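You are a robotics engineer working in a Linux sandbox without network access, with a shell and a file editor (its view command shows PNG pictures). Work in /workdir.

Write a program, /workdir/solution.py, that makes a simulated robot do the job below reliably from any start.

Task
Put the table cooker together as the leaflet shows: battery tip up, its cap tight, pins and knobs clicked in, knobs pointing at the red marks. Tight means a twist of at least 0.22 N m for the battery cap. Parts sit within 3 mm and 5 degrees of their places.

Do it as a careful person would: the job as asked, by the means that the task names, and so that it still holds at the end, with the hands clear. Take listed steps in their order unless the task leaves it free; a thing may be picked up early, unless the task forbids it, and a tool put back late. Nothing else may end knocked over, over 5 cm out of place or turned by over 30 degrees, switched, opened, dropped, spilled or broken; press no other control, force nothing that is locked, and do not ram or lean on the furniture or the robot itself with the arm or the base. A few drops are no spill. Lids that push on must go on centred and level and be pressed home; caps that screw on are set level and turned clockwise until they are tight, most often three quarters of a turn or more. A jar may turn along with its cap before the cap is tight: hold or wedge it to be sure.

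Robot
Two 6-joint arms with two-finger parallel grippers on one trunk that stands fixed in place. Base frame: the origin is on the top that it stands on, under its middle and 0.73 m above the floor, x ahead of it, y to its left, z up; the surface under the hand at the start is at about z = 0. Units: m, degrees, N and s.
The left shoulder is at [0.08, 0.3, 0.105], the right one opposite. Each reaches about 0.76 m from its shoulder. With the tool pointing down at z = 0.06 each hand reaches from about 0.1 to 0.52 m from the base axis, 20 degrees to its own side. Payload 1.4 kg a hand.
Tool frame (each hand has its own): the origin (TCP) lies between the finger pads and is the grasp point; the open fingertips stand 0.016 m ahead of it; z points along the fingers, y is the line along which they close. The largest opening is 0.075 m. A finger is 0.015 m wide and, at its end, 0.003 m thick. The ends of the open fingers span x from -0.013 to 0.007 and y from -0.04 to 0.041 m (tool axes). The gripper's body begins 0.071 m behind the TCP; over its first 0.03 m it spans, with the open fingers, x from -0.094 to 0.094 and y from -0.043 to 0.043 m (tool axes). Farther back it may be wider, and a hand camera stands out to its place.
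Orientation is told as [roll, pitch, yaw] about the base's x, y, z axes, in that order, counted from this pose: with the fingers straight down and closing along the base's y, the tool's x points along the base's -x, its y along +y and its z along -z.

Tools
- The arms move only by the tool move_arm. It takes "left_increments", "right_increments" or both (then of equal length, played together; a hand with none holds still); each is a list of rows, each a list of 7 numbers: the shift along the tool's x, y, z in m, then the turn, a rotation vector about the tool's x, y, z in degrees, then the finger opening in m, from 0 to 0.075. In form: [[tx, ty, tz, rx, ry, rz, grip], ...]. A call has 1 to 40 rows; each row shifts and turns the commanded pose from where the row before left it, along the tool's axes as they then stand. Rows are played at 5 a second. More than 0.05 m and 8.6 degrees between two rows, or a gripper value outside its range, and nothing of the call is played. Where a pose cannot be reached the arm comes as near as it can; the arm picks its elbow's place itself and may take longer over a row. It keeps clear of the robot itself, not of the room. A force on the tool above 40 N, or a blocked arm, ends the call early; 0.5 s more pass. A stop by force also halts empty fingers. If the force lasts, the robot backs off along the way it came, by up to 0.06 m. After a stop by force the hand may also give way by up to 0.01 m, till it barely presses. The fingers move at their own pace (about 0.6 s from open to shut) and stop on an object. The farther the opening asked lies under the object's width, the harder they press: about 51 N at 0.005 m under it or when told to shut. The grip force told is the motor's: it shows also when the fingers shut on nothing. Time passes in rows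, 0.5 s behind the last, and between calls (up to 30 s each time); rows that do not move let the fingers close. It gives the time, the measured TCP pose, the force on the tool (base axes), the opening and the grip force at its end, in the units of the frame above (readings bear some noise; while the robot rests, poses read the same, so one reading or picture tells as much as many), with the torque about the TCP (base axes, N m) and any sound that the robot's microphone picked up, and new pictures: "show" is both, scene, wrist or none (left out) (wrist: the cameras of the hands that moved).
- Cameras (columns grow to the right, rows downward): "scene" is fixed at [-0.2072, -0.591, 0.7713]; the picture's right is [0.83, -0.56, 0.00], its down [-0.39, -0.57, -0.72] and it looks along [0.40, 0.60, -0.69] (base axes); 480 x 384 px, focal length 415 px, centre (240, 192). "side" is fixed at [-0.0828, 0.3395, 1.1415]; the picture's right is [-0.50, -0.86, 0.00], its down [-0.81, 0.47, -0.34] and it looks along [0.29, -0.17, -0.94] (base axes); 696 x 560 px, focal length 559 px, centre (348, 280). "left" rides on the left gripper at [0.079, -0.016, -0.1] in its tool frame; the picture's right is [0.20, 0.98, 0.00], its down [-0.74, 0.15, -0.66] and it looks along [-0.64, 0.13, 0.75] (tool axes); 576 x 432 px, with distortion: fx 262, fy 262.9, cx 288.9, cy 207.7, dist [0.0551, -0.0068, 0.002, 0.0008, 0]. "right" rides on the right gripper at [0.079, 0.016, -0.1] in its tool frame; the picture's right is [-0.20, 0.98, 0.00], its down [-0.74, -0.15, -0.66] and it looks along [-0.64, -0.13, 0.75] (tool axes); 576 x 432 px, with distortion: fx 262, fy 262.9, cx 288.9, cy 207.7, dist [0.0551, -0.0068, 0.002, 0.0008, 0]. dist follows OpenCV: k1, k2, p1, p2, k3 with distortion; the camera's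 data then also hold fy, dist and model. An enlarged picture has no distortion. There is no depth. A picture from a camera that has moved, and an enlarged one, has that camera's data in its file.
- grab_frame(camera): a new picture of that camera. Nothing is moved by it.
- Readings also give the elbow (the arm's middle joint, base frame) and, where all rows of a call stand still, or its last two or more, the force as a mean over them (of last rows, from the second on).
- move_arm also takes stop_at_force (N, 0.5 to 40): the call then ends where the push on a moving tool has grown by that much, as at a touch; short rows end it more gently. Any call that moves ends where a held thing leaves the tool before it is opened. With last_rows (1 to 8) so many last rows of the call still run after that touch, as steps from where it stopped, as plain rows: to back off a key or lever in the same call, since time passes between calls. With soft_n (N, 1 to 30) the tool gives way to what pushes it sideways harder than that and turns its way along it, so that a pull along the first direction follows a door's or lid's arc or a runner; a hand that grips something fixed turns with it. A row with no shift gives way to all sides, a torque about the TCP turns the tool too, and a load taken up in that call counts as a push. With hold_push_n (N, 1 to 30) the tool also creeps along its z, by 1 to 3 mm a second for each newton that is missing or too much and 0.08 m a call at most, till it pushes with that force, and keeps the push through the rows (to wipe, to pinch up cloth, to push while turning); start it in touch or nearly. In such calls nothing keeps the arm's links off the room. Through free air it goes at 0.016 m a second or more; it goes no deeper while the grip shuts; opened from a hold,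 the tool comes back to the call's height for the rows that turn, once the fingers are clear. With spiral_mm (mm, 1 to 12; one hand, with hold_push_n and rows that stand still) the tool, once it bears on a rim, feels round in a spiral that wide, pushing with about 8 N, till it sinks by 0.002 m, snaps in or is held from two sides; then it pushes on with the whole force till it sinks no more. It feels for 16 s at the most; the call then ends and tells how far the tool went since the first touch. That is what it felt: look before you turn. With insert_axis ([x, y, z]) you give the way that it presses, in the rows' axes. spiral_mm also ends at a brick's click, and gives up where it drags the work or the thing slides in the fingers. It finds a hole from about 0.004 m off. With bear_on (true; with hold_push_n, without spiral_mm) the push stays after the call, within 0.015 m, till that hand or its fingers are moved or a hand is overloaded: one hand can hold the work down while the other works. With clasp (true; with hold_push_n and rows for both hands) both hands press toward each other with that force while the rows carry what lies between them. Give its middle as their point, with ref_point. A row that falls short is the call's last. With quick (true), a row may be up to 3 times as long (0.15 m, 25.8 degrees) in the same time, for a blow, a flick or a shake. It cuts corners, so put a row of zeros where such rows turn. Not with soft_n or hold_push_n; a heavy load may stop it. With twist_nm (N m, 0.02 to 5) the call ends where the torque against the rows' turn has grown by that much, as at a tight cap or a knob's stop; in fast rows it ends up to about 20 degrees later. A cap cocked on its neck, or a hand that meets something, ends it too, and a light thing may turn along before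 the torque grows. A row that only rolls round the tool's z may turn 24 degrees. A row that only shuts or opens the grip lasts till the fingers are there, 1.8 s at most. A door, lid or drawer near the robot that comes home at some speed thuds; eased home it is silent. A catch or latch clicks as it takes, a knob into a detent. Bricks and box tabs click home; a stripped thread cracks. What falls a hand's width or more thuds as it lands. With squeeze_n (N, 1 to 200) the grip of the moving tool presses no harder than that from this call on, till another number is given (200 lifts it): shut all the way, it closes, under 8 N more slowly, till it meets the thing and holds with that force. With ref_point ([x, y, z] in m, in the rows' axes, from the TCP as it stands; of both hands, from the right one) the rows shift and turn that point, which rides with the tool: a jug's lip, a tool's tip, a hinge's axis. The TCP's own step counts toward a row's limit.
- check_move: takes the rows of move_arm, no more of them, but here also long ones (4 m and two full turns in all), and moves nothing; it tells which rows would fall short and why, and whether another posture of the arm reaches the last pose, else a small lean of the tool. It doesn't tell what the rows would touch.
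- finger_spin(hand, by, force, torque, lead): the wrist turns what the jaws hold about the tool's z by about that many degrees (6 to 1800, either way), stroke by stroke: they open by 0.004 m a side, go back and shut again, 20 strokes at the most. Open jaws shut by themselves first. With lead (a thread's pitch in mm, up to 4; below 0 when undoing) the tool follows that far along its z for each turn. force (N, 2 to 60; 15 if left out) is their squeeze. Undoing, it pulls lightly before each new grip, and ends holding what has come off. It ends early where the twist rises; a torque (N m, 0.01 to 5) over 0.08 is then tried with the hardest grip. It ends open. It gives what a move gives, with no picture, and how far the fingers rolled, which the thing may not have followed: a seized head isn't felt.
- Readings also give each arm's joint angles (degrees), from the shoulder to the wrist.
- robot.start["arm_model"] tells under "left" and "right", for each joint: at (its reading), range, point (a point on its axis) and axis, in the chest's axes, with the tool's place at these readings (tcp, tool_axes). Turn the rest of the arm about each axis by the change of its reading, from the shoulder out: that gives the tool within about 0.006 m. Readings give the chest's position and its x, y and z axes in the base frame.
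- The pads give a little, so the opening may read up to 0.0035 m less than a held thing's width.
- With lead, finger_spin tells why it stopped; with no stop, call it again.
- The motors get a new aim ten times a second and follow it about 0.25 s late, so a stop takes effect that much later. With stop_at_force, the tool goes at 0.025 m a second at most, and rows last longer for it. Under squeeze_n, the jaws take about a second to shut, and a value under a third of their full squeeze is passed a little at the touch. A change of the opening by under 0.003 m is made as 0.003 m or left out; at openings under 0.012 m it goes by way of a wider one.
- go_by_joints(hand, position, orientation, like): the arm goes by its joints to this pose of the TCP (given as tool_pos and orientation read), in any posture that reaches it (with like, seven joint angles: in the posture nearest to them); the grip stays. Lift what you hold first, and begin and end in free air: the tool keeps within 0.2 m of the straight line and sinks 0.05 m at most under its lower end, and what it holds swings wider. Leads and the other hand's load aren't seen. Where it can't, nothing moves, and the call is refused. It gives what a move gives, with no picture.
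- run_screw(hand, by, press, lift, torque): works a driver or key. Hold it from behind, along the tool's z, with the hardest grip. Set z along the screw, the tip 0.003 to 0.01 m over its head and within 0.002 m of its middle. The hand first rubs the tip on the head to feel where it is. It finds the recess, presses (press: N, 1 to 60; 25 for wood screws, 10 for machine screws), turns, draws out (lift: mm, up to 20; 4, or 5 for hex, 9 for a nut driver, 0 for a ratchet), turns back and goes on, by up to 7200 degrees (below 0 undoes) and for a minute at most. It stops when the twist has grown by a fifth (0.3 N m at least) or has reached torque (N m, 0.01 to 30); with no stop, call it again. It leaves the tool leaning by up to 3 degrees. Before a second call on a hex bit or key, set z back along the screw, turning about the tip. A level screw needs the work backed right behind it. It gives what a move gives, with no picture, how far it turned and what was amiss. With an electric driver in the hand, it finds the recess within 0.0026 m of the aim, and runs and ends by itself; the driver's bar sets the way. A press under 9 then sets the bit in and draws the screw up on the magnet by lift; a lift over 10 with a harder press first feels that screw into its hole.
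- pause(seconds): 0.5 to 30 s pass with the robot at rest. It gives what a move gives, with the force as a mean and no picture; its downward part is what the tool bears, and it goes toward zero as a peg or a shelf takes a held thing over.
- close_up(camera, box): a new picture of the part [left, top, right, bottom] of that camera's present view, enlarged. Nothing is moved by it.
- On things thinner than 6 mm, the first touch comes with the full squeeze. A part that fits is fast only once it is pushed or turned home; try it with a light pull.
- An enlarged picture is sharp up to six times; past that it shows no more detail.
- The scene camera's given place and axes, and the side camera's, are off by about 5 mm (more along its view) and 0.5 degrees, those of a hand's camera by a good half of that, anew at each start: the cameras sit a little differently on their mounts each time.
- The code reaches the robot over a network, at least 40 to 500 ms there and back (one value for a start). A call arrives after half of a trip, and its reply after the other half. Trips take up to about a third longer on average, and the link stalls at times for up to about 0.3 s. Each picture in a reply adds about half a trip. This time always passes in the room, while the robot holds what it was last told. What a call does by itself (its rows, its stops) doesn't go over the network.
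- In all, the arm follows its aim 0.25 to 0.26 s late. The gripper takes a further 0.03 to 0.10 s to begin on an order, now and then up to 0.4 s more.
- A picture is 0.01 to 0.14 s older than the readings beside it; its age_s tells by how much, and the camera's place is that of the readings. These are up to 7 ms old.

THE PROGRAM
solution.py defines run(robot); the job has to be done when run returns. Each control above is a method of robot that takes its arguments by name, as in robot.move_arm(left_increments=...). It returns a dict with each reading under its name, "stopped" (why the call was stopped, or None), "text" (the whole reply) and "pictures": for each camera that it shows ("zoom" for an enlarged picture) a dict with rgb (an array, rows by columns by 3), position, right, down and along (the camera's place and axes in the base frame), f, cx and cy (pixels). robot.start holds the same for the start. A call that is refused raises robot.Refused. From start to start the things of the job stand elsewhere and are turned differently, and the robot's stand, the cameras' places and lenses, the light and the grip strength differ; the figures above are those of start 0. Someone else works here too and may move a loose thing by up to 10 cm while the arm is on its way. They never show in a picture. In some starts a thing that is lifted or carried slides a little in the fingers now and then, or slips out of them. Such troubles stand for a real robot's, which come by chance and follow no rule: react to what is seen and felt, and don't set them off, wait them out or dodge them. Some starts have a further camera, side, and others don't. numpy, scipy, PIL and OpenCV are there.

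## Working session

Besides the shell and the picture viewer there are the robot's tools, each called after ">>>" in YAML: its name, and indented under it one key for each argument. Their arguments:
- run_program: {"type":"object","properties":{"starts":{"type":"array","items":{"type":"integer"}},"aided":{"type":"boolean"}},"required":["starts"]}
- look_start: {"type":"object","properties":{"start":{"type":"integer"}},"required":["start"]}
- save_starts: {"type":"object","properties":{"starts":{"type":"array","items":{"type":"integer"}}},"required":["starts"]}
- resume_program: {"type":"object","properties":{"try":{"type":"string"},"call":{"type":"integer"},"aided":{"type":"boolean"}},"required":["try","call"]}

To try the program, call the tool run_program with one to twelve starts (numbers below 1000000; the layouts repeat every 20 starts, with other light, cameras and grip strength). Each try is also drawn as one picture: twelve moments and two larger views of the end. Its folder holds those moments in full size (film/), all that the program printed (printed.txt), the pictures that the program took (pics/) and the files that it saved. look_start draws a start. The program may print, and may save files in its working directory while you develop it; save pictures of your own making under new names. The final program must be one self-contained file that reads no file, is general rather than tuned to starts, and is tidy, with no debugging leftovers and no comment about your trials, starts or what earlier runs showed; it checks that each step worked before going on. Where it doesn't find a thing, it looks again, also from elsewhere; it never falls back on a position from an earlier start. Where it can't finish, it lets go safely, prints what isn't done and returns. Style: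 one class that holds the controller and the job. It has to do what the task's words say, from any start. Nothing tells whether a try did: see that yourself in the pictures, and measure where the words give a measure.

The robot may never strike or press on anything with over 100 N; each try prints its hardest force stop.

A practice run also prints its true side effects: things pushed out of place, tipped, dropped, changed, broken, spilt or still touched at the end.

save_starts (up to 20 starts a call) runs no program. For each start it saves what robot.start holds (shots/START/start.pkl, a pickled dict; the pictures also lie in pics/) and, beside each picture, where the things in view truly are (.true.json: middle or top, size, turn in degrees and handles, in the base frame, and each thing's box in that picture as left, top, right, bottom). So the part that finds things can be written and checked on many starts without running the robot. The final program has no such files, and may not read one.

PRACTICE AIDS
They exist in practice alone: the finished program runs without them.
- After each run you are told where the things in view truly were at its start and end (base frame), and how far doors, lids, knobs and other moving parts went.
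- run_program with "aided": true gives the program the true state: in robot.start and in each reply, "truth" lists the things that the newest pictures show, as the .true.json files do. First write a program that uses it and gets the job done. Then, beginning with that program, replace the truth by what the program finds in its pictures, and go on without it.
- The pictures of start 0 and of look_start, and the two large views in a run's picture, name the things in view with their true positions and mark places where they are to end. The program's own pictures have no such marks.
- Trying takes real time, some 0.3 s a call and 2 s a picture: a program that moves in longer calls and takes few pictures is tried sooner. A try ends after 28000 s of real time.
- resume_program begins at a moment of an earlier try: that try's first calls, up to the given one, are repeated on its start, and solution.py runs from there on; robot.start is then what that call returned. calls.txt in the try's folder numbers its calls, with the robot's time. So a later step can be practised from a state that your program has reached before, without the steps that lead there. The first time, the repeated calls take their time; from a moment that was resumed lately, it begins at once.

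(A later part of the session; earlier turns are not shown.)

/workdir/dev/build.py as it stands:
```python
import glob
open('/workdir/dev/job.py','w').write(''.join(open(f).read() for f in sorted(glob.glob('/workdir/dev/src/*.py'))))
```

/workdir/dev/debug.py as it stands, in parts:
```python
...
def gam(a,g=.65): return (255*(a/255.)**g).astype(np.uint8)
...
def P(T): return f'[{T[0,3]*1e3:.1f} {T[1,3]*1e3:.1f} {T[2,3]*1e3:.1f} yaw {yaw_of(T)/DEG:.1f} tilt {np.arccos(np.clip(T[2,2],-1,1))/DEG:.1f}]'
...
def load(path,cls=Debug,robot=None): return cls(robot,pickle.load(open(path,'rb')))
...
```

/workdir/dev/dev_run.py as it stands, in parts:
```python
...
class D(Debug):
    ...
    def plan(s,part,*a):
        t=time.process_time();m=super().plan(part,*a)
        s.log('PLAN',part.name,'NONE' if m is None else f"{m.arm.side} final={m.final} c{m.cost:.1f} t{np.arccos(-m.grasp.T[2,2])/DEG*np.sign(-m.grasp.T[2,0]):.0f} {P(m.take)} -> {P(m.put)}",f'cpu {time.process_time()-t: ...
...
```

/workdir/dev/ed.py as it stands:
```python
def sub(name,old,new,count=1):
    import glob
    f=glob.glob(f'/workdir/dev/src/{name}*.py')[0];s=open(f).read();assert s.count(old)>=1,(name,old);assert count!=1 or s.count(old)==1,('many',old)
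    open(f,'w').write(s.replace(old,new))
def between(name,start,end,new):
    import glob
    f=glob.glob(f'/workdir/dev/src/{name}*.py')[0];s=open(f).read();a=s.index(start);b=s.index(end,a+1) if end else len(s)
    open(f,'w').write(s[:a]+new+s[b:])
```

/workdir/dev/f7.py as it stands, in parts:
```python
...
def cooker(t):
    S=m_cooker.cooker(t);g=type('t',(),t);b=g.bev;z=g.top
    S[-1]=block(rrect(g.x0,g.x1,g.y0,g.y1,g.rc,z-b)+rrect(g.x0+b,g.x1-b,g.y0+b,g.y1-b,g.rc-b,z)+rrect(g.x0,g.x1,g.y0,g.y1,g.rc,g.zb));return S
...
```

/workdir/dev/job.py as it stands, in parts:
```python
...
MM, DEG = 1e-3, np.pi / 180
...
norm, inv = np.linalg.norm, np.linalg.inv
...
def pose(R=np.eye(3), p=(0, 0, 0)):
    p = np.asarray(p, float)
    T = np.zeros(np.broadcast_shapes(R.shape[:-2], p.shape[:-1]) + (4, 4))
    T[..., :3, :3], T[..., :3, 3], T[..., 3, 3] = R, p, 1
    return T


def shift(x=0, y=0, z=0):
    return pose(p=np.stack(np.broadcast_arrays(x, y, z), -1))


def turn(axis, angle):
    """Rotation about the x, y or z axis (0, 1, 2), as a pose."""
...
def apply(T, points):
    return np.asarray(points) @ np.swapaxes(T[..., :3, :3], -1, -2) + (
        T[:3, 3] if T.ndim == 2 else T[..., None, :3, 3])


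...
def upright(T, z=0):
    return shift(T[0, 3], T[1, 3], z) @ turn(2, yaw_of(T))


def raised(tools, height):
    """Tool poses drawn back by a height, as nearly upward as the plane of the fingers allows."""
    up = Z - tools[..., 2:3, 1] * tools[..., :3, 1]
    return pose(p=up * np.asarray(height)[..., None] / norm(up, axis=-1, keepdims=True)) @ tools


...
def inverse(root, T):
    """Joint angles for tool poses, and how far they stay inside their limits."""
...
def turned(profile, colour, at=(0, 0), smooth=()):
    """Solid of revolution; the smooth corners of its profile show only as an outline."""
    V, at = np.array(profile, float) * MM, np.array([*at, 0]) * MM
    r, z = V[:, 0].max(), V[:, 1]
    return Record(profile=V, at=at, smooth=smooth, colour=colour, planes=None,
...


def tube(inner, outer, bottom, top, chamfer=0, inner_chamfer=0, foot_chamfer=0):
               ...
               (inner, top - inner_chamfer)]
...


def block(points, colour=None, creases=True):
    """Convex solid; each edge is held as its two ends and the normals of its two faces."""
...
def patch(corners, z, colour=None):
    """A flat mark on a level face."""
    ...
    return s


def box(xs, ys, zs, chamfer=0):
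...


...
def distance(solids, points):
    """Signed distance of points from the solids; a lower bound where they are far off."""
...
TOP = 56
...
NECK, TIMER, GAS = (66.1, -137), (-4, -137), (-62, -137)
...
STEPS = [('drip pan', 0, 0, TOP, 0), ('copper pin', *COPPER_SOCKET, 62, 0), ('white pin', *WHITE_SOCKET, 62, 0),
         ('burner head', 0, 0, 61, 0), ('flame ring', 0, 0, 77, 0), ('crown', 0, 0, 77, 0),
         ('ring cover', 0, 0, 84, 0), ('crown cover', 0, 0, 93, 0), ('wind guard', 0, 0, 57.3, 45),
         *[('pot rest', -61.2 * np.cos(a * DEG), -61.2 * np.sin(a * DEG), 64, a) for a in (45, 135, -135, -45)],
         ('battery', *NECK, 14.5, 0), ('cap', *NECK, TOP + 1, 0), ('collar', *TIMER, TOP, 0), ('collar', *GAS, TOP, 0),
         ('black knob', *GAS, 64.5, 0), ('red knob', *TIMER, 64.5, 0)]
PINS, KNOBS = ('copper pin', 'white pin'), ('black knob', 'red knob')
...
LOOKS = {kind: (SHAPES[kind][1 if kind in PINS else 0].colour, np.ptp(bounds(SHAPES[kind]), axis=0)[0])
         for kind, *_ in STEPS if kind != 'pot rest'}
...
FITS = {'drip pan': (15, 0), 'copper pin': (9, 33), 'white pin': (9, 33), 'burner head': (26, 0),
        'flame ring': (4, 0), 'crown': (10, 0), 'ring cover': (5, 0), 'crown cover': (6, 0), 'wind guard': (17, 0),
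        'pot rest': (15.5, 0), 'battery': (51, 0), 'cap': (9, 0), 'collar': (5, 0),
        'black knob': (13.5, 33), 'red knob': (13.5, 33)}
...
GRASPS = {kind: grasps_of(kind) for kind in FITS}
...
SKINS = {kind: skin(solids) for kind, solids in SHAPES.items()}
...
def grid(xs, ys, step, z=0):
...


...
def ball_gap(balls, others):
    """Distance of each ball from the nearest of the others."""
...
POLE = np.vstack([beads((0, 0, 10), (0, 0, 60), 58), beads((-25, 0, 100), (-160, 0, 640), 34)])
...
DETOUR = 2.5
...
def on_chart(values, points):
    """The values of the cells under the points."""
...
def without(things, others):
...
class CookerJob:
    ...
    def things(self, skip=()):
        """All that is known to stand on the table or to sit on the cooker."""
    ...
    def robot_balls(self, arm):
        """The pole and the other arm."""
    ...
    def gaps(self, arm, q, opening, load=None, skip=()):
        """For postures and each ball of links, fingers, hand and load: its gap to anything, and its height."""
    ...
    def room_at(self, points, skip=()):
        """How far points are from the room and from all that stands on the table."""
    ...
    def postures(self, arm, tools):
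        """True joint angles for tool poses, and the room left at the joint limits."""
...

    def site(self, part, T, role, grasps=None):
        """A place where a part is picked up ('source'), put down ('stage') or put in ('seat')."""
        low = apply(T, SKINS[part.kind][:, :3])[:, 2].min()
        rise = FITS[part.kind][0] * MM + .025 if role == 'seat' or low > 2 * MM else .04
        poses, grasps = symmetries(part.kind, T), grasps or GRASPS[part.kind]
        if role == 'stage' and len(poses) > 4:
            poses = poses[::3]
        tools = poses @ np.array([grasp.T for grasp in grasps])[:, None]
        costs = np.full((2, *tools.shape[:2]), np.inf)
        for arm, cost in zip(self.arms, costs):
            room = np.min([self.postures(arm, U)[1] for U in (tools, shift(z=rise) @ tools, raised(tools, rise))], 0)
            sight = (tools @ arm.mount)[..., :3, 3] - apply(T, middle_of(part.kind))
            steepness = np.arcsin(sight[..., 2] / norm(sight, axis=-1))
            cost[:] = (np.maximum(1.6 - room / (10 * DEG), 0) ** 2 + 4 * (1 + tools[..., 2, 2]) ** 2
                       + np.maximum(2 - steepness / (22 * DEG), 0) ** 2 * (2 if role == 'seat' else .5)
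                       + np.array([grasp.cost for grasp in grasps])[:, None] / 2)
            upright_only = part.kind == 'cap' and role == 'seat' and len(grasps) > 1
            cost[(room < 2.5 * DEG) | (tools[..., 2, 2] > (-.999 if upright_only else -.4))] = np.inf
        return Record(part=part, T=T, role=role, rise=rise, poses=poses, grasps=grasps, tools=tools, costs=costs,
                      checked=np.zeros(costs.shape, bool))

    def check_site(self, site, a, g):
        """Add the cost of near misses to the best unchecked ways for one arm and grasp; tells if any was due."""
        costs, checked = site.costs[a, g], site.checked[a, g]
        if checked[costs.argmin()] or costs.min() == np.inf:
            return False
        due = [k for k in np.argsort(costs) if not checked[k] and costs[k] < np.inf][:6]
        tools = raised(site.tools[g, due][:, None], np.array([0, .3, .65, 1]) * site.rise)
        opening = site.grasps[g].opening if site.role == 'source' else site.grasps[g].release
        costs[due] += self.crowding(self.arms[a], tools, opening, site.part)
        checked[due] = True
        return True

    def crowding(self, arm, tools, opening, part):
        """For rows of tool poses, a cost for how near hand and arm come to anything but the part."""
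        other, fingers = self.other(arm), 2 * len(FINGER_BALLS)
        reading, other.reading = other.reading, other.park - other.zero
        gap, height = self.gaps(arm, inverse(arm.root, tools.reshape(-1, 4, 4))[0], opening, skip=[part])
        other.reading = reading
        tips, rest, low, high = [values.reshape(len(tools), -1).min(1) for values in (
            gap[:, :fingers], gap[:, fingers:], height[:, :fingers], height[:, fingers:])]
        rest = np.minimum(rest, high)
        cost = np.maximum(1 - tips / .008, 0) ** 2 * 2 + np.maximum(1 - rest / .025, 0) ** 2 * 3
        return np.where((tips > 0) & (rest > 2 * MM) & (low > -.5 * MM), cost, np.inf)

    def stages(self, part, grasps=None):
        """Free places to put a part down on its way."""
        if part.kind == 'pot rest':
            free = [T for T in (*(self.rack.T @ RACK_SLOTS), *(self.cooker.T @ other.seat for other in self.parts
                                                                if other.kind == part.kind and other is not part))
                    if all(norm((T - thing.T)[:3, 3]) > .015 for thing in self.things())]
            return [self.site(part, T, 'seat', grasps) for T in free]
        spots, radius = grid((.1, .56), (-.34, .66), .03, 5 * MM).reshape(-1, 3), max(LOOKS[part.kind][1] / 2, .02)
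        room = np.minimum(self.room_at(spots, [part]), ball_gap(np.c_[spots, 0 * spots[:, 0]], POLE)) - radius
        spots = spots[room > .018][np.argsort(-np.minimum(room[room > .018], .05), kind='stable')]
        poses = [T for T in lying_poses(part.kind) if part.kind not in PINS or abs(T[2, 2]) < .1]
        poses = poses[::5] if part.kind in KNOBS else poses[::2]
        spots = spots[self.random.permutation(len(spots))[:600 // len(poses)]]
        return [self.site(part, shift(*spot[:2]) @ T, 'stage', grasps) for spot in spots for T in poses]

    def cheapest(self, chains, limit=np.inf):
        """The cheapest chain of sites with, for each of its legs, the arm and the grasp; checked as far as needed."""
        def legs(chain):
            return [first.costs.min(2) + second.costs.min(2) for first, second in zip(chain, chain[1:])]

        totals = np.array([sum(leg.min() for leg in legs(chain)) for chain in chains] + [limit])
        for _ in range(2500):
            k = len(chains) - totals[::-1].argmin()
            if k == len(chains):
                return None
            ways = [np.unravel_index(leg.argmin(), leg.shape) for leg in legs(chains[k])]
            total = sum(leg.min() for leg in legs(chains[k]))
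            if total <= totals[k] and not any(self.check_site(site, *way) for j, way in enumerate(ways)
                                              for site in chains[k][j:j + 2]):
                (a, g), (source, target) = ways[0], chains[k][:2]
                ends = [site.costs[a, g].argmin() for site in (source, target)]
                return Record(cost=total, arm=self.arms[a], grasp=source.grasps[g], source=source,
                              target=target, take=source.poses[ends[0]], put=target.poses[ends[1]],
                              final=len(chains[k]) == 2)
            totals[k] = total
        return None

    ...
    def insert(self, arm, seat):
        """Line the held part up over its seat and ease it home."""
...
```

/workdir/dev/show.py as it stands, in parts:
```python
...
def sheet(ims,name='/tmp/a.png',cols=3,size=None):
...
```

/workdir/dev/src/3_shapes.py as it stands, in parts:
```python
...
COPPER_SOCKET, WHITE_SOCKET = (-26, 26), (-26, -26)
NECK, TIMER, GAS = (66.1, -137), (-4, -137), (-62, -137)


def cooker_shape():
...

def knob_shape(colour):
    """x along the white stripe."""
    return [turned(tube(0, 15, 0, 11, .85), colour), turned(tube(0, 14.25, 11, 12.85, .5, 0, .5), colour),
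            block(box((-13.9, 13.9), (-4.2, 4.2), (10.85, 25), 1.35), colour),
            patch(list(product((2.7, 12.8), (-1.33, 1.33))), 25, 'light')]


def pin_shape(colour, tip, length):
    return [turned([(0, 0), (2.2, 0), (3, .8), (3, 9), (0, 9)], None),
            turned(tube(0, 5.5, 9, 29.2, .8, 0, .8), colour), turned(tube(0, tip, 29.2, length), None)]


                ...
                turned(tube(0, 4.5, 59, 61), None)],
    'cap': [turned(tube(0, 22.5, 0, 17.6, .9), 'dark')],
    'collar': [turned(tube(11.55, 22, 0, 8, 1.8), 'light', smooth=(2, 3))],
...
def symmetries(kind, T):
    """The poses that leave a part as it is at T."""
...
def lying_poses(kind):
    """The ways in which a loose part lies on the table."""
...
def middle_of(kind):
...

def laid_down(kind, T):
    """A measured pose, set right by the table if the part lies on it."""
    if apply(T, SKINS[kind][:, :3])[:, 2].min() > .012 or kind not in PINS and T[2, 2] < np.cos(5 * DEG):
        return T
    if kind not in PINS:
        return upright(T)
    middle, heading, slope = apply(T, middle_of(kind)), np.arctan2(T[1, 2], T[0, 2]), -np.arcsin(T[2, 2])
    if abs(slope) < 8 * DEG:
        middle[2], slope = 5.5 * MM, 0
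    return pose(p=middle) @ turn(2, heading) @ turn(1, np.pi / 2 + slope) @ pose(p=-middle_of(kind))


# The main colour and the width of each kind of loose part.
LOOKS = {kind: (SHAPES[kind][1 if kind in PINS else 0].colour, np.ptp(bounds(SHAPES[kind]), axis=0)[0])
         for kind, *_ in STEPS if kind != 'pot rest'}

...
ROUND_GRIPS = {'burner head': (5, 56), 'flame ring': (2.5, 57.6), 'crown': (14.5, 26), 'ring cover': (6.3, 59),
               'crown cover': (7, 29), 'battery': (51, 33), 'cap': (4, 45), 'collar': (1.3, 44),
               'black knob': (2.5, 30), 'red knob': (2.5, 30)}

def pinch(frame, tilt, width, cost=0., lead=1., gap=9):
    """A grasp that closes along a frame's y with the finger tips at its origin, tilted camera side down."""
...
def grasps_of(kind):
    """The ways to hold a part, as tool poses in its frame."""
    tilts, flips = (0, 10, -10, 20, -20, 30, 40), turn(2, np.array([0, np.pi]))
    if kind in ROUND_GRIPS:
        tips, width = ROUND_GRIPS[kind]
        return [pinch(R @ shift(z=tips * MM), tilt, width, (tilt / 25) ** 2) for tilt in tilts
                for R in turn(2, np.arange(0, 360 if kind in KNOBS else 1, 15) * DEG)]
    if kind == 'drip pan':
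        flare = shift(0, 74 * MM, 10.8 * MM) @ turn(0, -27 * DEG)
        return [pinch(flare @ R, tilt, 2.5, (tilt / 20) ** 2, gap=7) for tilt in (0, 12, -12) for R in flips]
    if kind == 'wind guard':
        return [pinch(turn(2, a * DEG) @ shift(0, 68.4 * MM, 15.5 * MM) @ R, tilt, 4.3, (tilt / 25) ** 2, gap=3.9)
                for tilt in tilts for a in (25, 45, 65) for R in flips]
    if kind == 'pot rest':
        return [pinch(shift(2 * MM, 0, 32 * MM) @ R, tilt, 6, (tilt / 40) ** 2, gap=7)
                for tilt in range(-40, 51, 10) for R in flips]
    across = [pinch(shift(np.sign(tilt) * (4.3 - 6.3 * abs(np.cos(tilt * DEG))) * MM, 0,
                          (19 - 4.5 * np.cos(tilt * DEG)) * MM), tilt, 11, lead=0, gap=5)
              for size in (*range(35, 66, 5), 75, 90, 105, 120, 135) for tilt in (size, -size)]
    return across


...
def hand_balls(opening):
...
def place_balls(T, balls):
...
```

```bash
cd /workdir/dev; (python pl2.py 013 20:1 20:2 22:1 22:2 24:1 24:2 > /tmp/p1.txt 2>&1 &  python pl2.py 013 26:1 26:2 29:1 29:2 > /tmp/p2.txt 2>&1; python pl2.py 016 47:1 47:2 50:1 50:2 >> /tmp/p2.txt 2>&1; wait); cat /tmp/p1.txt /tmp/p2.txt | grep -v " seat" | cut -c1-260
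```

```text
20
   copper pin source [479. 607.] l t-75 cinf(0.1) tip-11.2 body-34#34 h-0.7/70 | l t-90 cinf(0.1) tip0.7 body7#24 h-4.5/50 | l t-65 cinf(0.3) tip-39.5 body-103#34 h-0.5/54 | l t-60 cinf(0.5) tip-39.1 body-101#34 h-0.5/43
20
   white pin source [ 97. 536.] l t120 c0.7(0.5) tip34.5 body20#34 h-0.5/43 | l t135 c3.6(1.5) tip49.1 body4#13 h-0.4/7 | l t90 cinf(0.0) tip-10.6 body-92#34 h1.0/76 | l t75 cinf(0.0) tip-23.3 body-124#34 h-0.9/48
22
   copper pin source [146. 684.] l t120 c1.2(0.5) tip41.3 body13#34 h-0.5/43 | l t135 c3.1(1.6) tip40.4 body14#34 h-0.4/7 | l t90 cinf(0.0) tip44.8 body-29#34 h1.0/76 | l t-105 cinf(0.0) tip48.1 body-17#34 h1.1/54
22
   white pin source [380. 625.] l t-75 c0.0(0.0) tip33.9 body42#52 h1.3/76 | l t-90 c0.1(0.1) tip25.5 body34#52 h1.0/76 | l t-65 c0.2(0.2) tip37.3 body39#34 h1.5/58 | l t-60 c0.5(0.5) tip37.7 body35#34 h1.5/46
24
   copper pin source [426. 622.] l t-75 c0.0(0.0) tip26.9 body30#18 h1.3/76 | l t-65 c0.3(0.3) tip22.3 body23#18 h1.5/58 | l t-60 c0.4(0.4) tip28.8 body28#12 h-0.5/43 | l t-55 c1.1(0.7) tip27.0 body16#12 h-0.4/31
24
   white pin source [482. 630.] l t-65 cinf(0.3) tip37.5 body-4#12 h-0.5/54 | l t-60 cinf(0.5) tip34.2 body-14#12 h-0.5/43 | l t-55 cinf(0.7) tip29.2 body-23#11 h-0.4/31 | l t-50 cinf(1.1) tip24.5 body-24#11 h-0.4/19
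26
   copper pin source [336. 642.] l t-75 c0.2(0.0) tip55.7 body18#11 h1.3/76 | l t-90 cinf(0.0) tip54.3 body-7#34 h-2.8/61 | l t-65 cinf(0.2) tip55.5 body-6#13 h-0.5/54 | l t-105 cinf(0.3) tip30.6 body-58#34 h-5.8/20
26
   white pin source [470. 289.] l t105 c2.1(0.0) tip28.5 body4#11 h1.3/76 | l t90 cinf(0.0) tip23.6 body15#24 h-1.0/70 | l t75 cinf(0.1) tip18.9 body7#24 h-4.4/31 | l t120 cinf(0.4) tip28.7 body-21#11 h-0.5/43
29
   copper pin source [445. 496.] l t-90 cinf(0.0) tip15.9 body-16#13 h-1.0/70 | l t75 cinf(0.0) tip-21.1 body-90#34 h1.1/54 | l t-105 cinf(0.0) tip11.2 body2#14 h-0.9/48 | l t-75 cinf(0.0) tip18.7 body-50#13 h1.3/76
29
   white pin source [ 368. -402.] r t-65 c1.0(0.0) tip2.4 body25#18 h3.7/76 | r t-60 c1.0(0.0) tip3.4 body17#18 h3.6/76 | r t90 c1.3(0.1) tip3.3 body15#11 h2.2/66 | r t-55 c1.3(0.1) tip4.0 body13#11 h3.4/75
47
   copper pin source [313. 525.] l t90 c0.0(0.0) tip16.4 body23#34 h1.0/76 | l t120 c0.5(0.5) tip13.0 body34#12 h-0.5/43 | l t105 c0.7(0.0) tip16.2 body13#34 h1.3/76 | l t75 c1.2(1.2) tip17.0 body32#52 h1.1/54
47
   white pin source [425. 541.] l t75 c0.1(0.0) tip15.4 body22#14 h1.1/54 | l t-75 c0.1(0.0) tip36.8 body20#14 h1.3/76 | l t65 c1.4(0.0) tip8.8 body8#14 h1.1/36 | l t-65 c1.8(0.2) tip33.7 body7#13 h1.5/58
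50
   copper pin source [368. 370.] l t90 c0.0(0.0) tip15.3 body30#28 h1.0/76 | l t75 c0.0(0.0) tip15.5 body23#34 h1.1/54 | l t105 c0.4(0.0) tip7.0 body17#28 h1.3/76 | l t-60 c0.5(0.5) tip8.6 body30#13 h1.5/46
50
   white pin source [281. 544.] l t-50 c1.5(1.0) tip22.9 body17#13 h-0.4/19 | l t-55 c2.1(0.7) tip19.3 body8#14 h-0.4/31 | l t-45 c2.6(1.5) tip24.0 body13#13 h1.6/10 | l t-90 cinf(0.0) tip-32.3 body-92#34 h1.0/76
```

```bash
cd /workdir/dev; cat /tmp/p1.txt /tmp/p2.txt | grep " seat" | sed -E 's/ tip[^|]*//g' | cut -c1-200; python - <<'EOF'
from debug import *
import glob
for d in sorted(glob.glob('/workdir/runs/01[367]*/ck_survey.pkl')):
    os.chdir('/tmp');j=load(d);print(d.split('/')[3],P(j.cooker.T),'corner',P(j.room.T)[:14],'foot',round(j.room.screens[2].low[0]*1e3),'pins',[P(p.T) for p in j.parts[1:3]][0:0],(j.left.zero/DEG).round(1))
EOF
```

```text
   copper pin seat [227. 236.] l t-35 c0.6(0.4)| l t-40 c0.8(0.6)| l t-45 c1.8(0.7)| r t35 c3.0(2.7)| l t35 c3.0(2.9)| r t40 c4.1(3.9)
   white pin seat [231. 184.] l t-35 c0.3(0.1)| r t-35 c0.4(0.2)| l t-40 c0.4(0.2)| r t-40 c1.1(0.3)| l t-45 c1.2(0.3)| r t35 c2.8(2.6)
   copper pin seat [302. 384.] l t-35 c0.3(0.1)| l t-40 c0.5(0.2)| l t-45 c1.4(0.3)| l t35 c2.9(2.7)| l t40 c4.1(3.9)| l t45 c5.6(5.3)
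   white pin seat [302. 332.] l t-35 c0.3(0.1)| l t-40 c0.5(0.2)| l t-45 c2.0(0.3)| l t35 c2.8(2.7)| l t40 c4.0(3.8)| l t45 c5.5(5.2)
   copper pin seat [340. 387.] l t-35 c0.3(0.1)| l t-40 c0.5(0.2)| l t-45 c1.4(0.3)| l t35 c3.0(2.8)| l t40 c4.2(4.1)| l t45 c5.7(5.5)
   white pin seat [338. 335.] l t-35 c0.3(0.1)| l t-40 c0.5(0.2)| l t-45 c2.4(0.3)| l t35 c2.9(2.8)| l t40 c4.1(3.9)| l t45 c5.6(5.4)
   copper pin seat [295. 387.] l t-35 c0.3(0.1)| l t-40 c0.5(0.2)| l t-45 c1.4(0.3)| l t35 c2.8(2.7)| l t40 c4.1(3.9)| l t45 c5.5(5.3)
   white pin seat [291. 335.] l t-35 c0.3(0.1)| l t-40 c0.5(0.2)| l t-45 c2.0(0.3)| l t35 c2.8(2.6)| l t40 c4.0(3.8)| l t45 c5.4(5.2)
   copper pin seat [281. 205.] l t-35 c0.3(0.1)| l t-40 c0.4(0.2)| l t-45 c1.2(0.3)| r t-40 c1.3(1.0)| r t-35 c1.4(0.9)| r t35 c2.7(2.5)
   white pin seat [280. 153.] l t-35 c0.3(0.1)| r t-35 c0.3(0.1)| r t-40 c0.4(0.2)| l t-40 c0.5(0.2)| r t-45 c1.3(0.3)| l t-45 c1.5(0.3)
   copper pin seat [287. 231.] l t-35 c0.3(0.1)| l t-40 c0.4(0.2)| l t-45 c1.4(0.3)| r t-45 c2.3(1.0)| l t35 c2.8(2.6)| r t35 c3.0(2.9)
   white pin seat [285. 179.] l t-35 c0.3(0.1)| r t-35 c0.4(0.3)| l t-40 c0.5(0.2)| r t-40 c0.7(0.4)| r t-45 c1.3(0.3)| l t-45 c1.5(0.3)
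   copper pin seat [307. 194.] l t-35 c0.3(0.1)| l t-40 c0.4(0.2)| l t-45 c1.5(0.3)| r t-40 c2.2(2.0)| r t-35 c2.4(1.9)| r t35 c2.8(2.7)
   white pin seat [312. 142.] l t-35 c0.3(0.1)| r t-35 c0.4(0.2)| l t-40 c0.5(0.2)| r t-40 c0.5(0.3)| l t-45 c1.5(0.3)| r t-45 c1.7(0.4)
013_start20 [255.0 211.3 0.0 yaw 3.6 tilt 0.0] corner [627.0 620.0 0 foot -197 pins [] [-0.7  0.1 -0.5  2.5 -2.7  0.9]
013_start21 [259.2 253.5 0.0 yaw -2.1 tilt 0.0] corner [627.0 672.0 0 foot -197 pins [] [ 0.   0.   0.4 -0.7 -0.3  4.1]
013_start22 [327.8 357.5 0.0 yaw -0.4 tilt 0.0] corner [728.0 774.0 0 foot -197 pins [] [-0.3  0.  -0.8  4.1 -0.1  0.3]
013_start24 [365.2 359.9 0.0 yaw -2.6 tilt 0.0] corner [731.4 766.8 0 foot -212 pins [] [-0.1  0.4 -0.1 -1.3  0.4 -0.9]
013_start26 [319.3 358.9 0.0 yaw -4.6 tilt 0.0] corner [756.0 754.5 0 foot -217 pins [] [-1.4 -0.3 -2.3 -2.9 -2.4  3.1]
013_start29 [306.6 178.2 0.0 yaw -1.8 tilt 0.0] corner [731.5 567.8 0 foot -202 pins [] [-0.2  0.3 -0.3  0.9 -0.2  2.4]
016_start41 [259.7 252.0 0.0 yaw -1.8 tilt 0.0] corner [629.0 671.0 0 foot -202 pins [] [ 0.3  0.2 -0.3 -0.1 -0.   4.2]
016_start43 [284.9 170.2 0.0 yaw 3.8 tilt 0.0] corner [726.0 568.0 0 foot -207 pins [] [ 0.8  0.1 -0.6  1.6  2.7 -1.9]
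016_start47 [311.8 204.8 0.0 yaw -1.5 tilt 0.0] corner [725.3 624.2 0 foot -212 pins [] [ 0.1  0.1  0.  -1.3  0.4  1.2]
016_start50 [335.2 170.7 0.0 yaw 5.7 tilt 0.0] corner [731.5 568.8 0 foot -202 pins [] [ 1.   0.8 -0.4 -2.4  3.1  3.9]
017_start45 [369.8 173.7 0.0 yaw -2.5 tilt 0.0] corner [726.0 573.0 0 foot -202 pins [] [ 0.1 -0.1  0.   0.2 -0.1  0.6]
017_start48 [336.9 159.9 0.0 yaw 2.4 tilt 0.0] corner [726.0 572.0 0 foot -197 pins [] [-0.2  0.1 -0.4  1.8 -1.2  2.6]
017_start51 [314.8 170.8 0.0 yaw 5.1 tilt 0.0] corner [723.5 571.2 0 foot -192 pins [] [ 0.1  0.  -0.4 -1.3 -0.7 -0.8]
017_start52 [278.1 158.7 0.0 yaw -0.2 tilt 0.0] corner [729.0 570.0 0 foot -192 pins [] [-0.   0.1 -0.9  0.2 -0.4 -0.3]
017_start53 [352.8 363.1 0.0 yaw 3.7 tilt 0.0] corner [724.4 772.8 0 foot -207 pins [] [ 0.4  0.2 -0.5  1.7  0.7 -3.2]
017_start54 [267.8 160.0 0.0 yaw -5.6 tilt 0.0] corner [730.0 572.0 0 foot -202 pins [] [-0.1  0.4 -0.1 -0.5 -0.9 -0.9]
```

```bash
cd /workdir/dev; cp -r src /tmp/src_017; python - <<'EOF'
from ed import *
# ---- shapes
between('3','def knob_shape','def pin_shape','''def knob_shape(colour):
    """x along the white stripe."""
    return [turned(tube(0, 16, 0, 11.7, .9), colour), turned(tube(0, 15.2, 11.7, 13.7, .5, 0, .5), colour),
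            block(box((-14.8, 14.8), (-4.5, 4.5), (11.6, 26.7), 1.45), colour),
            patch(list(product((2.9, 13.65), (-1.4, 1.4))), 26.7, 'light')]


''')
sub('3',"turned(tube(0, 22.5, 0, 17.6, .9), 'dark')","turned(tube(0, 23.05, 0, 18, .9), 'dark')")
sub('3',"'cap': (4, 45)","'cap': (5, 46)")
sub('3',"'black knob': (2.5, 30), 'red knob': (2.5, 30)","'black knob': (2.5, 32), 'red knob': (2.5, 32)")
between('3','def laid_down','# The main colour','''def laid_down(kind, T):
    """A measured pose, set right by the table or the cooker's top if the part lies on it."""
    low = apply(T, SKINS[kind][:, :3])[:, 2].min()
    level = 0 if low < 8 * MM else TOP * MM
    if low > level + 8 * MM or abs(low - level) > 3 * MM and level or kind not in PINS and T[2, 2] < np.cos(5 * DEG):
        return T
    if kind not in PINS:
        return upright(T, level)
    middle, heading, slope = apply(T, middle_of(kind)), np.arctan2(T[1, 2], T[0, 2]), -np.arcsin(T[2, 2])
    if abs(slope) < 8 * DEG:
        middle[2], slope = level + 5.5 * MM, 0
    return pose(p=middle) @ turn(2, heading) @ turn(1, np.pi / 2 + slope) @ pose(p=-middle_of(kind))


''')
sub('3','''    return across
''','''    length = 2 * middle_of(kind)[2] / MM
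    end_to_end = [pinch(shift(z=length / 2 * MM) @ turn(1, np.pi / 2) @ R @ shift(x * MM, 0, -3.5 * MM), 0, length, 2, gap=6)
                  for x in (-2.5, 2.5) for R in flips]
    return across + end_to_end
''')
sub('3',"NECK, TIMER, GAS = (66.1, -137), (-4, -137), (-62, -137)\n","""NECK, TIMER, GAS = (66.1, -137), (-4, -137), (-62, -137)
LEDGES = [(-76, -96), (-35, -105), (30, -105), (76, -92), (-33, -155), (30, -153), (-77, 70), (77, 70)]
""")
# ---- planning
between('9a','    def site(','    def check_site','''    def site(self, part, T, role, grasps=None):
        """A place where a part is picked up ('source'), put down ('stage') or put in ('seat')."""
        low = apply(T, SKINS[part.kind][:, :3])[:, 2].min()
        rise = FITS[part.kind][0] * MM + .025 if role == 'seat' or low > 2 * MM else .04
        poses, grasps = symmetries(part.kind, T), grasps or GRASPS[part.kind]
        if role == 'stage' and len(poses) > 4:
            poses = poses[::2]
        tools = poses @ np.array([grasp.T for grasp in grasps])[:, None]
        costs, usable = np.full((2, *tools.shape[:2]), np.inf), tools[..., 2, 2] < -.4
        for arm, cost in zip(self.arms, costs):
            U = tools[usable]
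            room = self.postures(arm, np.array([U, shift(z=rise) @ U, raised(U, rise)]))[1].min(0)
            sight = (U @ arm.mount)[:, :3, 3] - apply(T, middle_of(part.kind))
            steepness = np.arcsin(sight[:, 2] / norm(sight, axis=1))
            cost[usable] = (np.where(room < 2.5 * DEG, np.inf, np.maximum(1.6 - room / (10 * DEG), 0) ** 2)
                            + np.maximum(2 - steepness / (22 * DEG), 0) ** 2 * (2 if role == 'seat' else .5)
                            + 4 * (1 + U[:, 2, 2]) ** 2)
        costs += np.array([grasp.cost for grasp in grasps])[:, None] / 2
        return Record(part=part, T=T, role=role, rise=rise, poses=poses, grasps=grasps, tools=tools, costs=costs,
                      checked=np.zeros(costs.shape, bool))

''')
sub('9a','''        cost = np.maximum(1 - tips / .008, 0) ** 2 * 2 + np.maximum(1 - rest / .025, 0) ** 2 * 3
        return np.where((tips > 0) & (rest > 2 * MM) & (low > -.5 * MM), cost, np.inf)
''','''        cost = (np.maximum(1 - tips / .008, 0) ** 2 * 2 + np.maximum(1 - rest / .025, 0) ** 2 * 3
                + np.maximum(.5 - low / MM, 0) ** 2)
        return np.where((tips > 0) & (rest > 2 * MM) & (low > -1.5 * MM), cost, np.inf)
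''')
between('9a','        spots, radius = grid','    def cheapest','''        spots, radius = grid((.06, .56), (-.38, .7), .02, 5 * MM).reshape(-1, 3), max(LOOKS[part.kind][1] / 2, .02)
        room = np.minimum(self.room_at(spots, [part]), ball_gap(np.c_[spots, 0 * spots[:, 0]], POLE)) - radius
        poses = [T for T in lying_poses(part.kind) if part.kind not in PINS or abs(T[2, 2]) < .1]
        poses = poses[::5] if part.kind in KNOBS else poses[::2] if part.kind == 'wind guard' else poses
        places = [shift(x, y) @ poses[self.random.integers(len(poses))]
                  for x, y, _ in self.random.choice(spots[room > .018], 300)]
        if part.kind in PINS:
            places += [self.cooker.T @ shift(x * MM, y * MM, TOP * MM) @ T for x, y in LEDGES for T in poses]
        return [self.site(part, T, 'stage', grasps) for T in places]

''')
EOF
python build.py; cat > pl.py <<'EOF'
import sys,os,glob;sys.path.insert(0,'/workdir/dev');os.chdir('/tmp')
from debug import *
def show(m):
    G=m.grasp.T
    return f"{m.arm.side[0]}{'' if m.final else '>top' if m.target.T[2,3]>.05 else '>stage'} c{m.cost:.1f} "+('E' if abs(G[2,1])>.9 else f"t{np.arccos(-G[2,2])/DEG*np.sign(-G[2,0]):.0f}")
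def state(d):
    j=load(d+'/ck_survey.pkl')
    for a in j.arms: a.barred=[]
    for p,(k,x,y,z,a) in zip(j.parts,STEPS): p.seat=shift(x*MM,y*MM,z*MM)@turn(2,a*DEG);p.T=laid_down(k,p.T) if k in PINS else upright(p.T,0 if k!='pot rest' else .004)
    return j
if __name__=='__main__':
  only=eval(sys.argv[2]) if len(sys.argv)>2 else range(19);quiet=len(sys.argv)>3
  for d in sorted(glob.glob(f'/workdir/runs/{sys.argv[1]}*')):
    if not os.path.exists(d+'/ck_survey.pkl'): continue
    j=state(d);out=[]
    for i,p in enumerate(j.parts):
        o=f'{i}:';t=time.time();worst=0
        for _ in range(4*(i in only)):
            m=j.plan(p)
            if m is None: o+=' NONE';worst=99;break
            w=m.source.part;worst=max(worst,m.cost)
            if w.kind==p.kind: w.T,p.T=p.T,w.T;w=p
            else: o+=' clear '+w.kind
            w.T=m.target.T;o+=' '+show(m)
            if m.final: break
        p.T=j.cooker.T@p.seat;p.done=True
        if i in only and (not quiet or worst>float(sys.argv[3])): out.append(o+(f' ({time.time()-t:.0f}s)' if time.time()-t>4 else ''))
    print(d[-2:],' | '.join(out),flush=True)
EOF
(python pl.py 01[36] '[1,2]' > /tmp/p1.txt 2>&1 & python pl.py 017 '[1,2]' > /tmp/p2.txt 2>&1; wait); cat /tmp/p1.txt /tmp/p2.txt
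```

```text
20 1: NONE | 2: NONE (8s)
21 1: l>stage c4.4 t90 l c4.4 t-45 (28s) | 2: NONE (19s)
22 1: NONE | 2: l c4.6 t-45
24 1: l>stage c4.1 t-75 l c4.0 t-45 (20s) | 2: NONE
26 1: l>stage c4.2 t-75 l c4.0 t-45 (15s) | 2: l>stage c7.0 t105 l c4.9 t-45 (16s)
29 1: NONE | 2: NONE (16s)
41 1: l c17.7 t65 (28s) | 2: NONE (17s)
43 1: l c3.8 t-45 | 2: l>stage c7.6 t120 r c4.0 t-45 (13s)
47 1: l>stage c4.0 t90 l c3.9 t-45 (13s) | 2: l c13.5 t60 (14s)
50 1: NONE (20s) | 2: l c4.1 t-45
45 1: NONE (17s) | 2: NONE
48 1: NONE | 2: NONE (5s)
51 1: l>stage c7.0 t120 r c4.2 t-45 (11s) | 2: NONE (11s)
52 1: l c12.5 t60 (20s) | 2: NONE (15s)
53 1: l c12.4 t55 (18s) | 2: l>stage c5.0 t105 l c5.0 t-45 (15s)
54 1: NONE (21s) | 2: NONE (19s)
```

```bash
cd /workdir/dev; python - <<'EOF'
from ed import *
between('9a','    def cheapest',None,'''    def best_move(self, source, target, limit=np.inf):
        """The cheapest arm and grasp for a move between two sites, checked as far as needed."""
        while True:
            costs = source.costs.min(2) + target.costs.min(2)
            a, g = np.unravel_index(costs.argmin(), costs.shape)
            if costs[a, g] >= limit:
                return None
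            if not (self.check_site(source, a, g) or self.check_site(target, a, g)):
                take, put = [site.poses[site.costs[a, g].argmin()] for site in (source, target)]
                return Record(cost=costs[a, g], arm=self.arms[a], grasp=source.grasps[g], source=source,
                              target=target, take=take, put=put, final=False)

    def relay(self, source, stages, seat=None, limit=np.inf):
        """A good move to one of the stages, counting the move from there on to the seat if one is given."""
        ends = [source, seat] if seat else [source]
        for site in ends:
            for a, g in np.ndindex(site.costs.shape[:2]):
                while self.check_site(site, a, g):
                    pass
        hopes = [sum((end.costs.min(2) + stage.costs.min(2)).min() for end in ends) for stage in stages]
        best = None
        for k in np.argsort(hopes):
            if hopes[k] + len(ends) >= limit:
                break
            onward = self.best_move(stages[k], seat, limit) if seat else Record(cost=0)
            move = onward and self.best_move(source, stages[k], limit - onward.cost)
            if move:
                best, limit = move, move.cost + onward.cost
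        return best

    def plan(self, part):
        """The next move of a part, or of its twin: to its seat, or to a place from which that is easier."""
        place = self.cooker.T @ part.seat
        twins = [twin for twin in self.parts if twin.kind == part.kind and not twin.done and twin.T is not None]
        twins = [twin for twin in twins if norm((twin.T - place)[:2, 3]) < .025] or twins
        pairs = [(self.site(twin, twin.T, 'source'), self.site(twin, place, 'seat')) for twin in twins]
        direct = min(filter(None, (self.best_move(*pair) for pair in pairs)), key=lambda move: move.cost, default=None)
        if direct:
            direct.final = True
            if direct.cost < DETOUR + 2:
                return direct
        source, seat = pairs[0]
        if not any(self.can_use(source) for source, _ in pairs):
            return self.clear_way(source.part)
        stages = self.stages(source.part)
        return (self.relay(source, stages, seat, direct.cost - DETOUR if direct else np.inf) or direct
                or self.can_use(seat) and self.relay(source, stages) or None)

    def can_use(self, site):
        return self.best_move(site, site) is not None

    def clear_way(self, part):
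        """A move that takes away a loose part which keeps the hand from another one."""
        loose = [other for other in without(self.things(), [part, self.cooker, self.rack]) if not other.done]
        for other in sorted(loose, key=lambda other: norm((other.T - part.T)[:2, 3]))[:4]:
            T, other.T = other.T, None
            helps, other.T = self.can_use(self.site(part, part.T, 'source')), T
            stages = [stage for stage in self.stages(other) if norm((stage.T - part.T)[:2, 3]) > .18] if helps else []
            move = stages and self.relay(self.site(other, T, 'source'), stages)
            if move:
                return move
        return None

    def plan_held(self, arm, to_seat):
        """A move for the part in the hand as it really sits there: to its seat, or else to any free place."""
        part, grasps = arm.part, [Record(**{**vars(arm.grasp), 'T': inv(arm.hold)})]
        costs = np.array([[[0 if holder is arm else np.inf]] for holder in self.arms])
        hand = Record(part=part, grasps=grasps, poses=[None], costs=costs, checked=costs >= 0)
        move = to_seat and self.best_move(hand, self.site(part, self.cooker.T @ part.seat, 'seat', grasps))
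        if move:
            move.final = True
        move = move or self.relay(hand, self.stages(part, grasps))
        if not move:
            raise RuntimeError(f'there is no place to put the {part.name} down')
        return move

''')
EOF
python build.py; (python pl.py 01[36] '[1,2]' > /tmp/p1.txt 2>&1 & python pl.py 017 '[1,2]' > /tmp/p2.txt 2>&1; wait); cat /tmp/p1.txt /tmp/p2.txt
```

```text
20 1: NONE | 2: l>stage c2.5 t120 l c4.3 t-45 (12s)
21 1: l>stage c0.0 t-90 l c4.7 t-45 (6s) | 2: l>stage c0.0 t-105 l c4.2 t-45 (8s)
22 1: l>stage c2.6 t105 l c4.3 t-45 | 2: l c4.6 t-45
24 1: l>stage c0.1 t-75 l c4.0 t-45 | 2: NONE
26 1: l>stage c0.3 t-75 l c4.0 t-45 | 2: l>stage c2.5 t105 l c4.6 t-45
29 1: clear pot rest l>top c0.3 t10 l>stage c3.2 t-105 l c4.6 t-45 (11s) | 2: r>stage c1.6 t90 l c4.0 t-45
41 1: l>stage c0.0 t-90 l c4.3 t-45 | 2: l>stage c0.0 t-105 l c4.0 t-45
43 1: l c3.8 t-45 | 2: l>stage c3.2 t120 r c3.8 t-45
47 1: l>stage c0.0 t90 l c3.9 t-45 | 2: l>stage c0.3 t75 l c4.0 t-45 (4s)
50 1: l>stage c0.0 t90 l c4.1 t-45 | 2: l c4.1 t-45
45 1: l>stage c0.0 t-90 l c4.7 t-45 (19s) | 2: clear ring cover l>stage c0.0 t0 l c0.9 t-40
48 1: clear ring cover l>stage c0.2 t10 l>stage c0.2 t-75 l c4.0 t-45 (5s) | 2: l>stage c1.6 t-120 l c4.6 t-45 (12s)
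51 1: l>stage c3.1 t120 r c4.2 t-45 | 2: l>stage c2.1 t105 r c4.3 t-45
52 1: l>stage c0.1 t75 l c3.8 t-45 | 2: l>stage c0.5 t-90 r c3.9 t-45
53 1: l>stage c0.7 t-65 l c4.0 t-45 | 2: l>stage c0.1 t105 l c5.0 t-45
54 1: l>stage c0.3 t-75 l c4.0 t-45 (8s) | 2: l>stage c0.1 t-90 l c4.0 t-45 (9s)
```

```bash
cd /workdir/dev; cat > pl2.py <<'EOF'
from pl import *
def what(j,arm,ball,skip):
    p=ball[None,:3];D={'room':distance(j.room.solids,apply(inv(j.room.T),p))[0],'robot':ball_gap(np.c_[p,0],j.robot_balls(arm))[0],'plate':distance(BASE_PLATES,p)[0]}
    for t in j.things(skip): D[t.kind]=distance(SHAPES[t.kind],apply(inv(t.T),p))[0]
    D['clutter']=np.hypot(on_chart(j.clutter,p),np.maximum(p[:,2]-.07,0))[0]
    return min(D,key=D.get)
def why(j,site,top=5,gs=None):
    p=site.part;R=[];F=2*len(FINGER_BALLS)
    for a,g,k in np.argwhere(site.costs<np.inf):
        G=site.grasps[g];arm=j.arms[a];o=j.other(arm);o.reading=o.park-o.zero;op=G.opening if site.role=='source' else G.release
        if gs and g not in gs: continue
        U=raised(site.tools[g,k][None],np.array([0,.3,.65,1])*site.rise);q=inverse(arm.root,U)[0];gap,h=j.gaps(arm,q,op,skip=[p])
        v=min(gap[:,:F].min(),gap[:,F:].min()-.002,h[:,:F].min()+.0015,h[:,F:].min()-.002);r,b=np.unravel_index(gap.argmin(),gap.shape);hb=hand_balls(op)
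        w=what(j,arm,place_balls(U[r],hb)[b],[p]) if b<len(hb) else 'link'
        R.append((-v,f"{arm.side[0]} g{g} {'E' if abs(G.T[2,1])>.9 else 't%.0f'%(np.arccos(-G.T[2,2])/DEG*np.sign(-G.T[2,0]))} tilt{np.arccos(-U[0,2,2])/DEG:.0f} lean{np.arcsin(U[0,2,1])/DEG:.0f} c{site.costs[a,g,k]:.1f} tip{gap[:,:F].min()*1e3:.1f} body{gap[:,F:].min()*1e3:.0f}#{gap[:,F:].min(0).argmin()} {w} h{h[:,:F].min()*1e3:.1f}/{h[:,F:].min()*1e3:.0f}"))
    print('  ',p.kind,site.role,(site.T[:3,3]*1e3).round(),'axis',site.T[:3,2].round(2));[print('     ',r) for _,r in sorted(R)[:top]]
if __name__=='__main__':
  for arg in sys.argv[1:]:
    s,i,*role=arg.split(':');i=int(i);j=state(glob.glob(f'/workdir/runs/0[1-9]*start{s}/ck_survey.pkl')[-1][:-14]);print(s,'corner',P(j.room.T),'cooker',P(j.cooker.T))
    for n,p in enumerate(j.parts):
        if n<i: p.T=j.cooker.T@p.seat;p.done=True
    p=j.parts[i]
    if not role: why(j,j.site(p,p.T,'source'))
    elif role==['seat']: why(j,j.site(p,j.cooker.T@p.seat,'seat'))
    else:
        for x,y in LEDGES[:6:2]: why(j,j.site(p,j.cooker.T@shift(x*MM,y*MM,TOP*MM)@lying_poses(p.kind)[int(role[0])*3],'stage'),2,[1,3])
EOF
python pl2.py 20:1 24:2 29:1 45:2 48:1 22:2:13
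```

```text
20 corner [627.0 620.0 0.0 yaw 0.0 tilt 0.0] cooker [255.0 211.3 0.0 yaw 3.6 tilt 0.0]
   copper pin source [479. 607.   5.] axis [-0.99 -0.1   0.  ]
      l g13 t-65 tilt32 lean20 c0.5 tip1.5 body0#28 room h-2.4/48
      l g11 t-60 tilt36 lean20 c0.7 tip1.4 body0#28 room h-2.4/38
      l g9 t-55 tilt40 lean20 c1.0 tip1.4 body-0#28 room h-2.3/27
      l g7 t-50 tilt48 lean30 c1.6 tip1.8 body11#11 room h-4.0/10
      l g9 t-55 tilt45 lean30 c1.3 tip1.9 body15#28 room h-4.0/21
24 corner [731.4 766.8 0.0 yaw -0.2 tilt 0.0] cooker [365.2 359.9 0.0 yaw -2.6 tilt 0.0]
   white pin source [482. 630.   5.] axis [-0.8 -0.6  0. ]
      l g13 t-65 tilt25 lean0 c0.3 tip31.8 body-2#13 rack h1.5/58
      l g13 t-65 tilt27 lean10 c0.3 tip21.1 body-3#11 rack h-0.5/54
      l g13 t-65 tilt27 lean-10 c0.3 tip37.5 body-4#12 rack h-0.5/54
      l g13 t-65 tilt32 lean-20 c0.3 tip37.8 body-4#12 rack h-2.4/48
      l g13 t-65 tilt32 lean20 c0.5 tip12.7 body-10#11 rack h-2.4/48
29 corner [731.5 567.8 0.0 yaw -0.2 tilt 0.0] cooker [306.6 178.2 0.0 yaw -1.8 tilt 0.0]
   copper pin source [445. 496.   5.] axis [-0.73  0.69  0.  ]
      l g19 t-105 tilt18 lean10 c0.0 tip11.2 body2#14 pot rest h-0.9/48
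      l g18 t105 tilt25 lean-20 c1.5 tip22.2 body11#14 room h-2.6/61
      l g18 t105 tilt33 lean-30 c1.8 tip16.7 body0#13 pot rest h-4.2/50
      l g17 t-90 tilt20 lean20 c0.0 tip18.0 body-1#13 room h-2.8/61
      l g17 t-90 tilt30 lean30 c0.1 tip17.5 body1#14 pot rest h-4.5/50
45 corner [726.0 573.0 0.0 yaw 0.0 tilt 0.0] cooker [369.8 173.7 0.0 yaw -2.5 tilt 0.0]
   white pin source [467. 431.   4.] axis [-0.94 -0.08  0.33]
      l g7 t-50 tilt27 lean-19 c0.1 tip-1.0 body2#34 ring cover h3.4/66
      l g5 t-45 tilt30 lean-19 c0.2 tip-1.1 body6#34 ring cover h3.2/56
      l g3 t-40 tilt34 lean-19 c0.4 tip-1.3 body11#34 ring cover h3.1/45
      l g1 t-35 tilt39 lean-19 c0.7 tip-1.5 body17#34 ring cover h2.9/34
      l g13 t-65 tilt11 lean-9 c0.0 tip-2.6 body35#2 ring cover h5.5/78
48 corner [726.0 572.0 0.0 yaw 0.0 tilt 0.0] cooker [336.9 159.9 0.0 yaw 2.4 tilt 0.0]
   copper pin source [485. 474.   5.] axis [ 0.19 -0.98  0.  ]
      l g26 t-90 tilt10 lean-10 c1.0 tip-1.1 body4#34 ring cover h-2.6/71
      l g26 t-90 tilt0 lean0 c1.3 tip-0.4 body-1#34 link h1.8/77
      l g17 t-90 tilt30 lean-30 c0.1 tip-3.7 body20#34 ring cover h-4.5/50
      l g17 t-90 tilt20 lean-20 c0.0 tip-4.1 body13#34 ring cover h-2.8/61
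      l g16 t90 tilt20 lean20 c0.0 tip-4.3 body6#14 ring cover h-2.8/61
22 corner [728.0 774.0 0.0 yaw 0.0 tilt 0.0] cooker [327.8 357.5 0.0 yaw -0.4 tilt 0.0]
   white pin stage [254. 279.  62.] axis [-0.18 -0.98  0.  ]
      r g3 t-40 tilt50 lean0 c2.0 tip1.6 body37#18 cooker h57.6/53
      r g1 t-35 tilt55 lean0 c2.6 tip1.6 body34#11 cooker h57.6/40
   white pin stage [360. 269.  62.] axis [-0.18 -0.98  0.  ]
      r g3 t-40 tilt50 lean0 c2.0 tip1.6 body36#51 cooker h57.6/53
      r g1 t-35 tilt55 lean0 c2.6 tip1.6 body23#13 cooker h57.6/40
   white pin stage [297. 220.  62.] axis [-0.18 -0.98  0.  ]
      r g3 t-40 tilt50 lean0 c2.0 tip1.6 body37#11 cooker h57.6/53
      r g1 t-35 tilt55 lean0 c2.6 tip1.6 body25#11 cooker h57.6/40
```

```bash
cd /workdir/dev; python - <<'EOF'
from ed import *
sub('3',"shift(z=length / 2 * MM) @ turn(1, np.pi / 2) @ R","shift(z=length / 2 * MM) @ turn(0, np.pi / 2) @ R")
EOF
python build.py; grep -h "FOUND.*\(pin\|ring\)" ../runs/017*4[58]/log.txt; python - <<'EOF'
import json,glob
for s in (5,8,19,0):
    seen={}
    for f in glob.glob(f'/workdir/shots/{s}/pics/*.true.json'):
        d=json.load(open(f))
        for t in (d if isinstance(d,list) else d.get('things',d)):
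            if any(w in t['name'] for w in('spark','sensor','ring')): seen[t['name']]=(t['centre'],t['yaw'],t.get('tilt'),t.get('foot_top_z'))
    print(s,seen)
EOF
python - <<'EOF'
import sys;sys.path.insert(0,'/workdir/dev')
from debug import *
import glob
from show import sheet
I=[]
for s,at in((45,(.467,.431,.005)),(48,(.485,.474,.005))):
    d=glob.glob(f'/workdir/runs/017*start{s}')[0];C=[]
    for f in sorted(glob.glob(d+'/pics/*.json')):
        if 'true' in f: continue
        c=json.load(open(f)) if (json:=__import__('json')) else 0
        if c.get('f',0)<400 or 'zoom' not in f: continue
        r=np.array(at)-c['position'];a=np.arccos(r@c['along']/norm(r))
        if a<.4*288/c['f']*2: C.append((-c['f']/norm(r),f))
    for _,f in sorted(C)[:2]: I.append(gam(cv2.imread(f[:-5]+'.png')[:,:,::-1]));print(f)
sheet(I,'/tmp/a.png',4,(432,324))
EOF
```

```text
  91 FOUND copper pin[407.1 407.7 5.5 yaw -115.6 tilt 90.0]
  91 FOUND white pin[467.1 430.8 3.9 yaw -175.2 tilt 70.5]
  91 FOUND flame ring[330.1 458.4 0.0 yaw 0.0 tilt 0.0]
  91 FOUND ring cover[454.0 439.2 0.0 yaw -0.0 tilt 0.0]
 101 FOUND copper pin[485.1 473.9 5.5 yaw -79.1 tilt 90.0]
 101 FOUND white pin[383.5 491.9 5.5 yaw 108.0 tilt 90.0]
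 101 FOUND flame ring[328.9 471.2 0.0 yaw 0.0 tilt 0.0]
 101 FOUND ring cover[465.1 464.3 0.0 yaw -0.0 tilt 0.0]
5 {'brass flame ring': ([0.33, 0.454, 0.006], 125.0, 0, [0.0, 0.012]), 'flame ring cover': ([0.453, 0.432, 0.006], -112.0, 0, [0.0, 0.012]), 'spark plug': ([0.452, 0.426, 0.008], -59.0, 72, [-0.005, 0.02])}
8 {'brass flame ring': ([0.326, 0.468, 0.006], -73.0, 0, [0.0, 0.012]), 'flame ring cover': ([0.461, 0.459, 0.006], -118.0, 0, [0.0, 0.012]), 'spark plug': ([0.374, 0.503, 0.006], -72.0, 90, [0.0, 0.011])}
19 {'brass flame ring': ([0.186, 0.435, 0.006], 131.0, 0, [0.0, 0.012]), 'flame ring cover': ([0.192, 0.533, 0.006], -75.0, 0, [0.0, 0.012]), 'spark plug': ([0.438, 0.489, 0.006], 26.0, 90, [0.0, 0.011])}
0 {'brass flame ring': ([0.281, 0.522, 0.006], 103.0, 0, [0.0, 0.012]), 'flame ring cover': ([0.459, 0.523, 0.006], 173.0, 0, [0.0, 0.012]), 'spark plug': ([0.102, 0.552, 0.006], -106.0, 90, [0.0, 0.011])}
/workdir/runs/017_start45/pics/058_zoom.json
/workdir/runs/017_start45/pics/050_zoom.json
/workdir/runs/017_start48/pics/095_zoom.json
/workdir/runs/017_start48/pics/098_zoom.json
```

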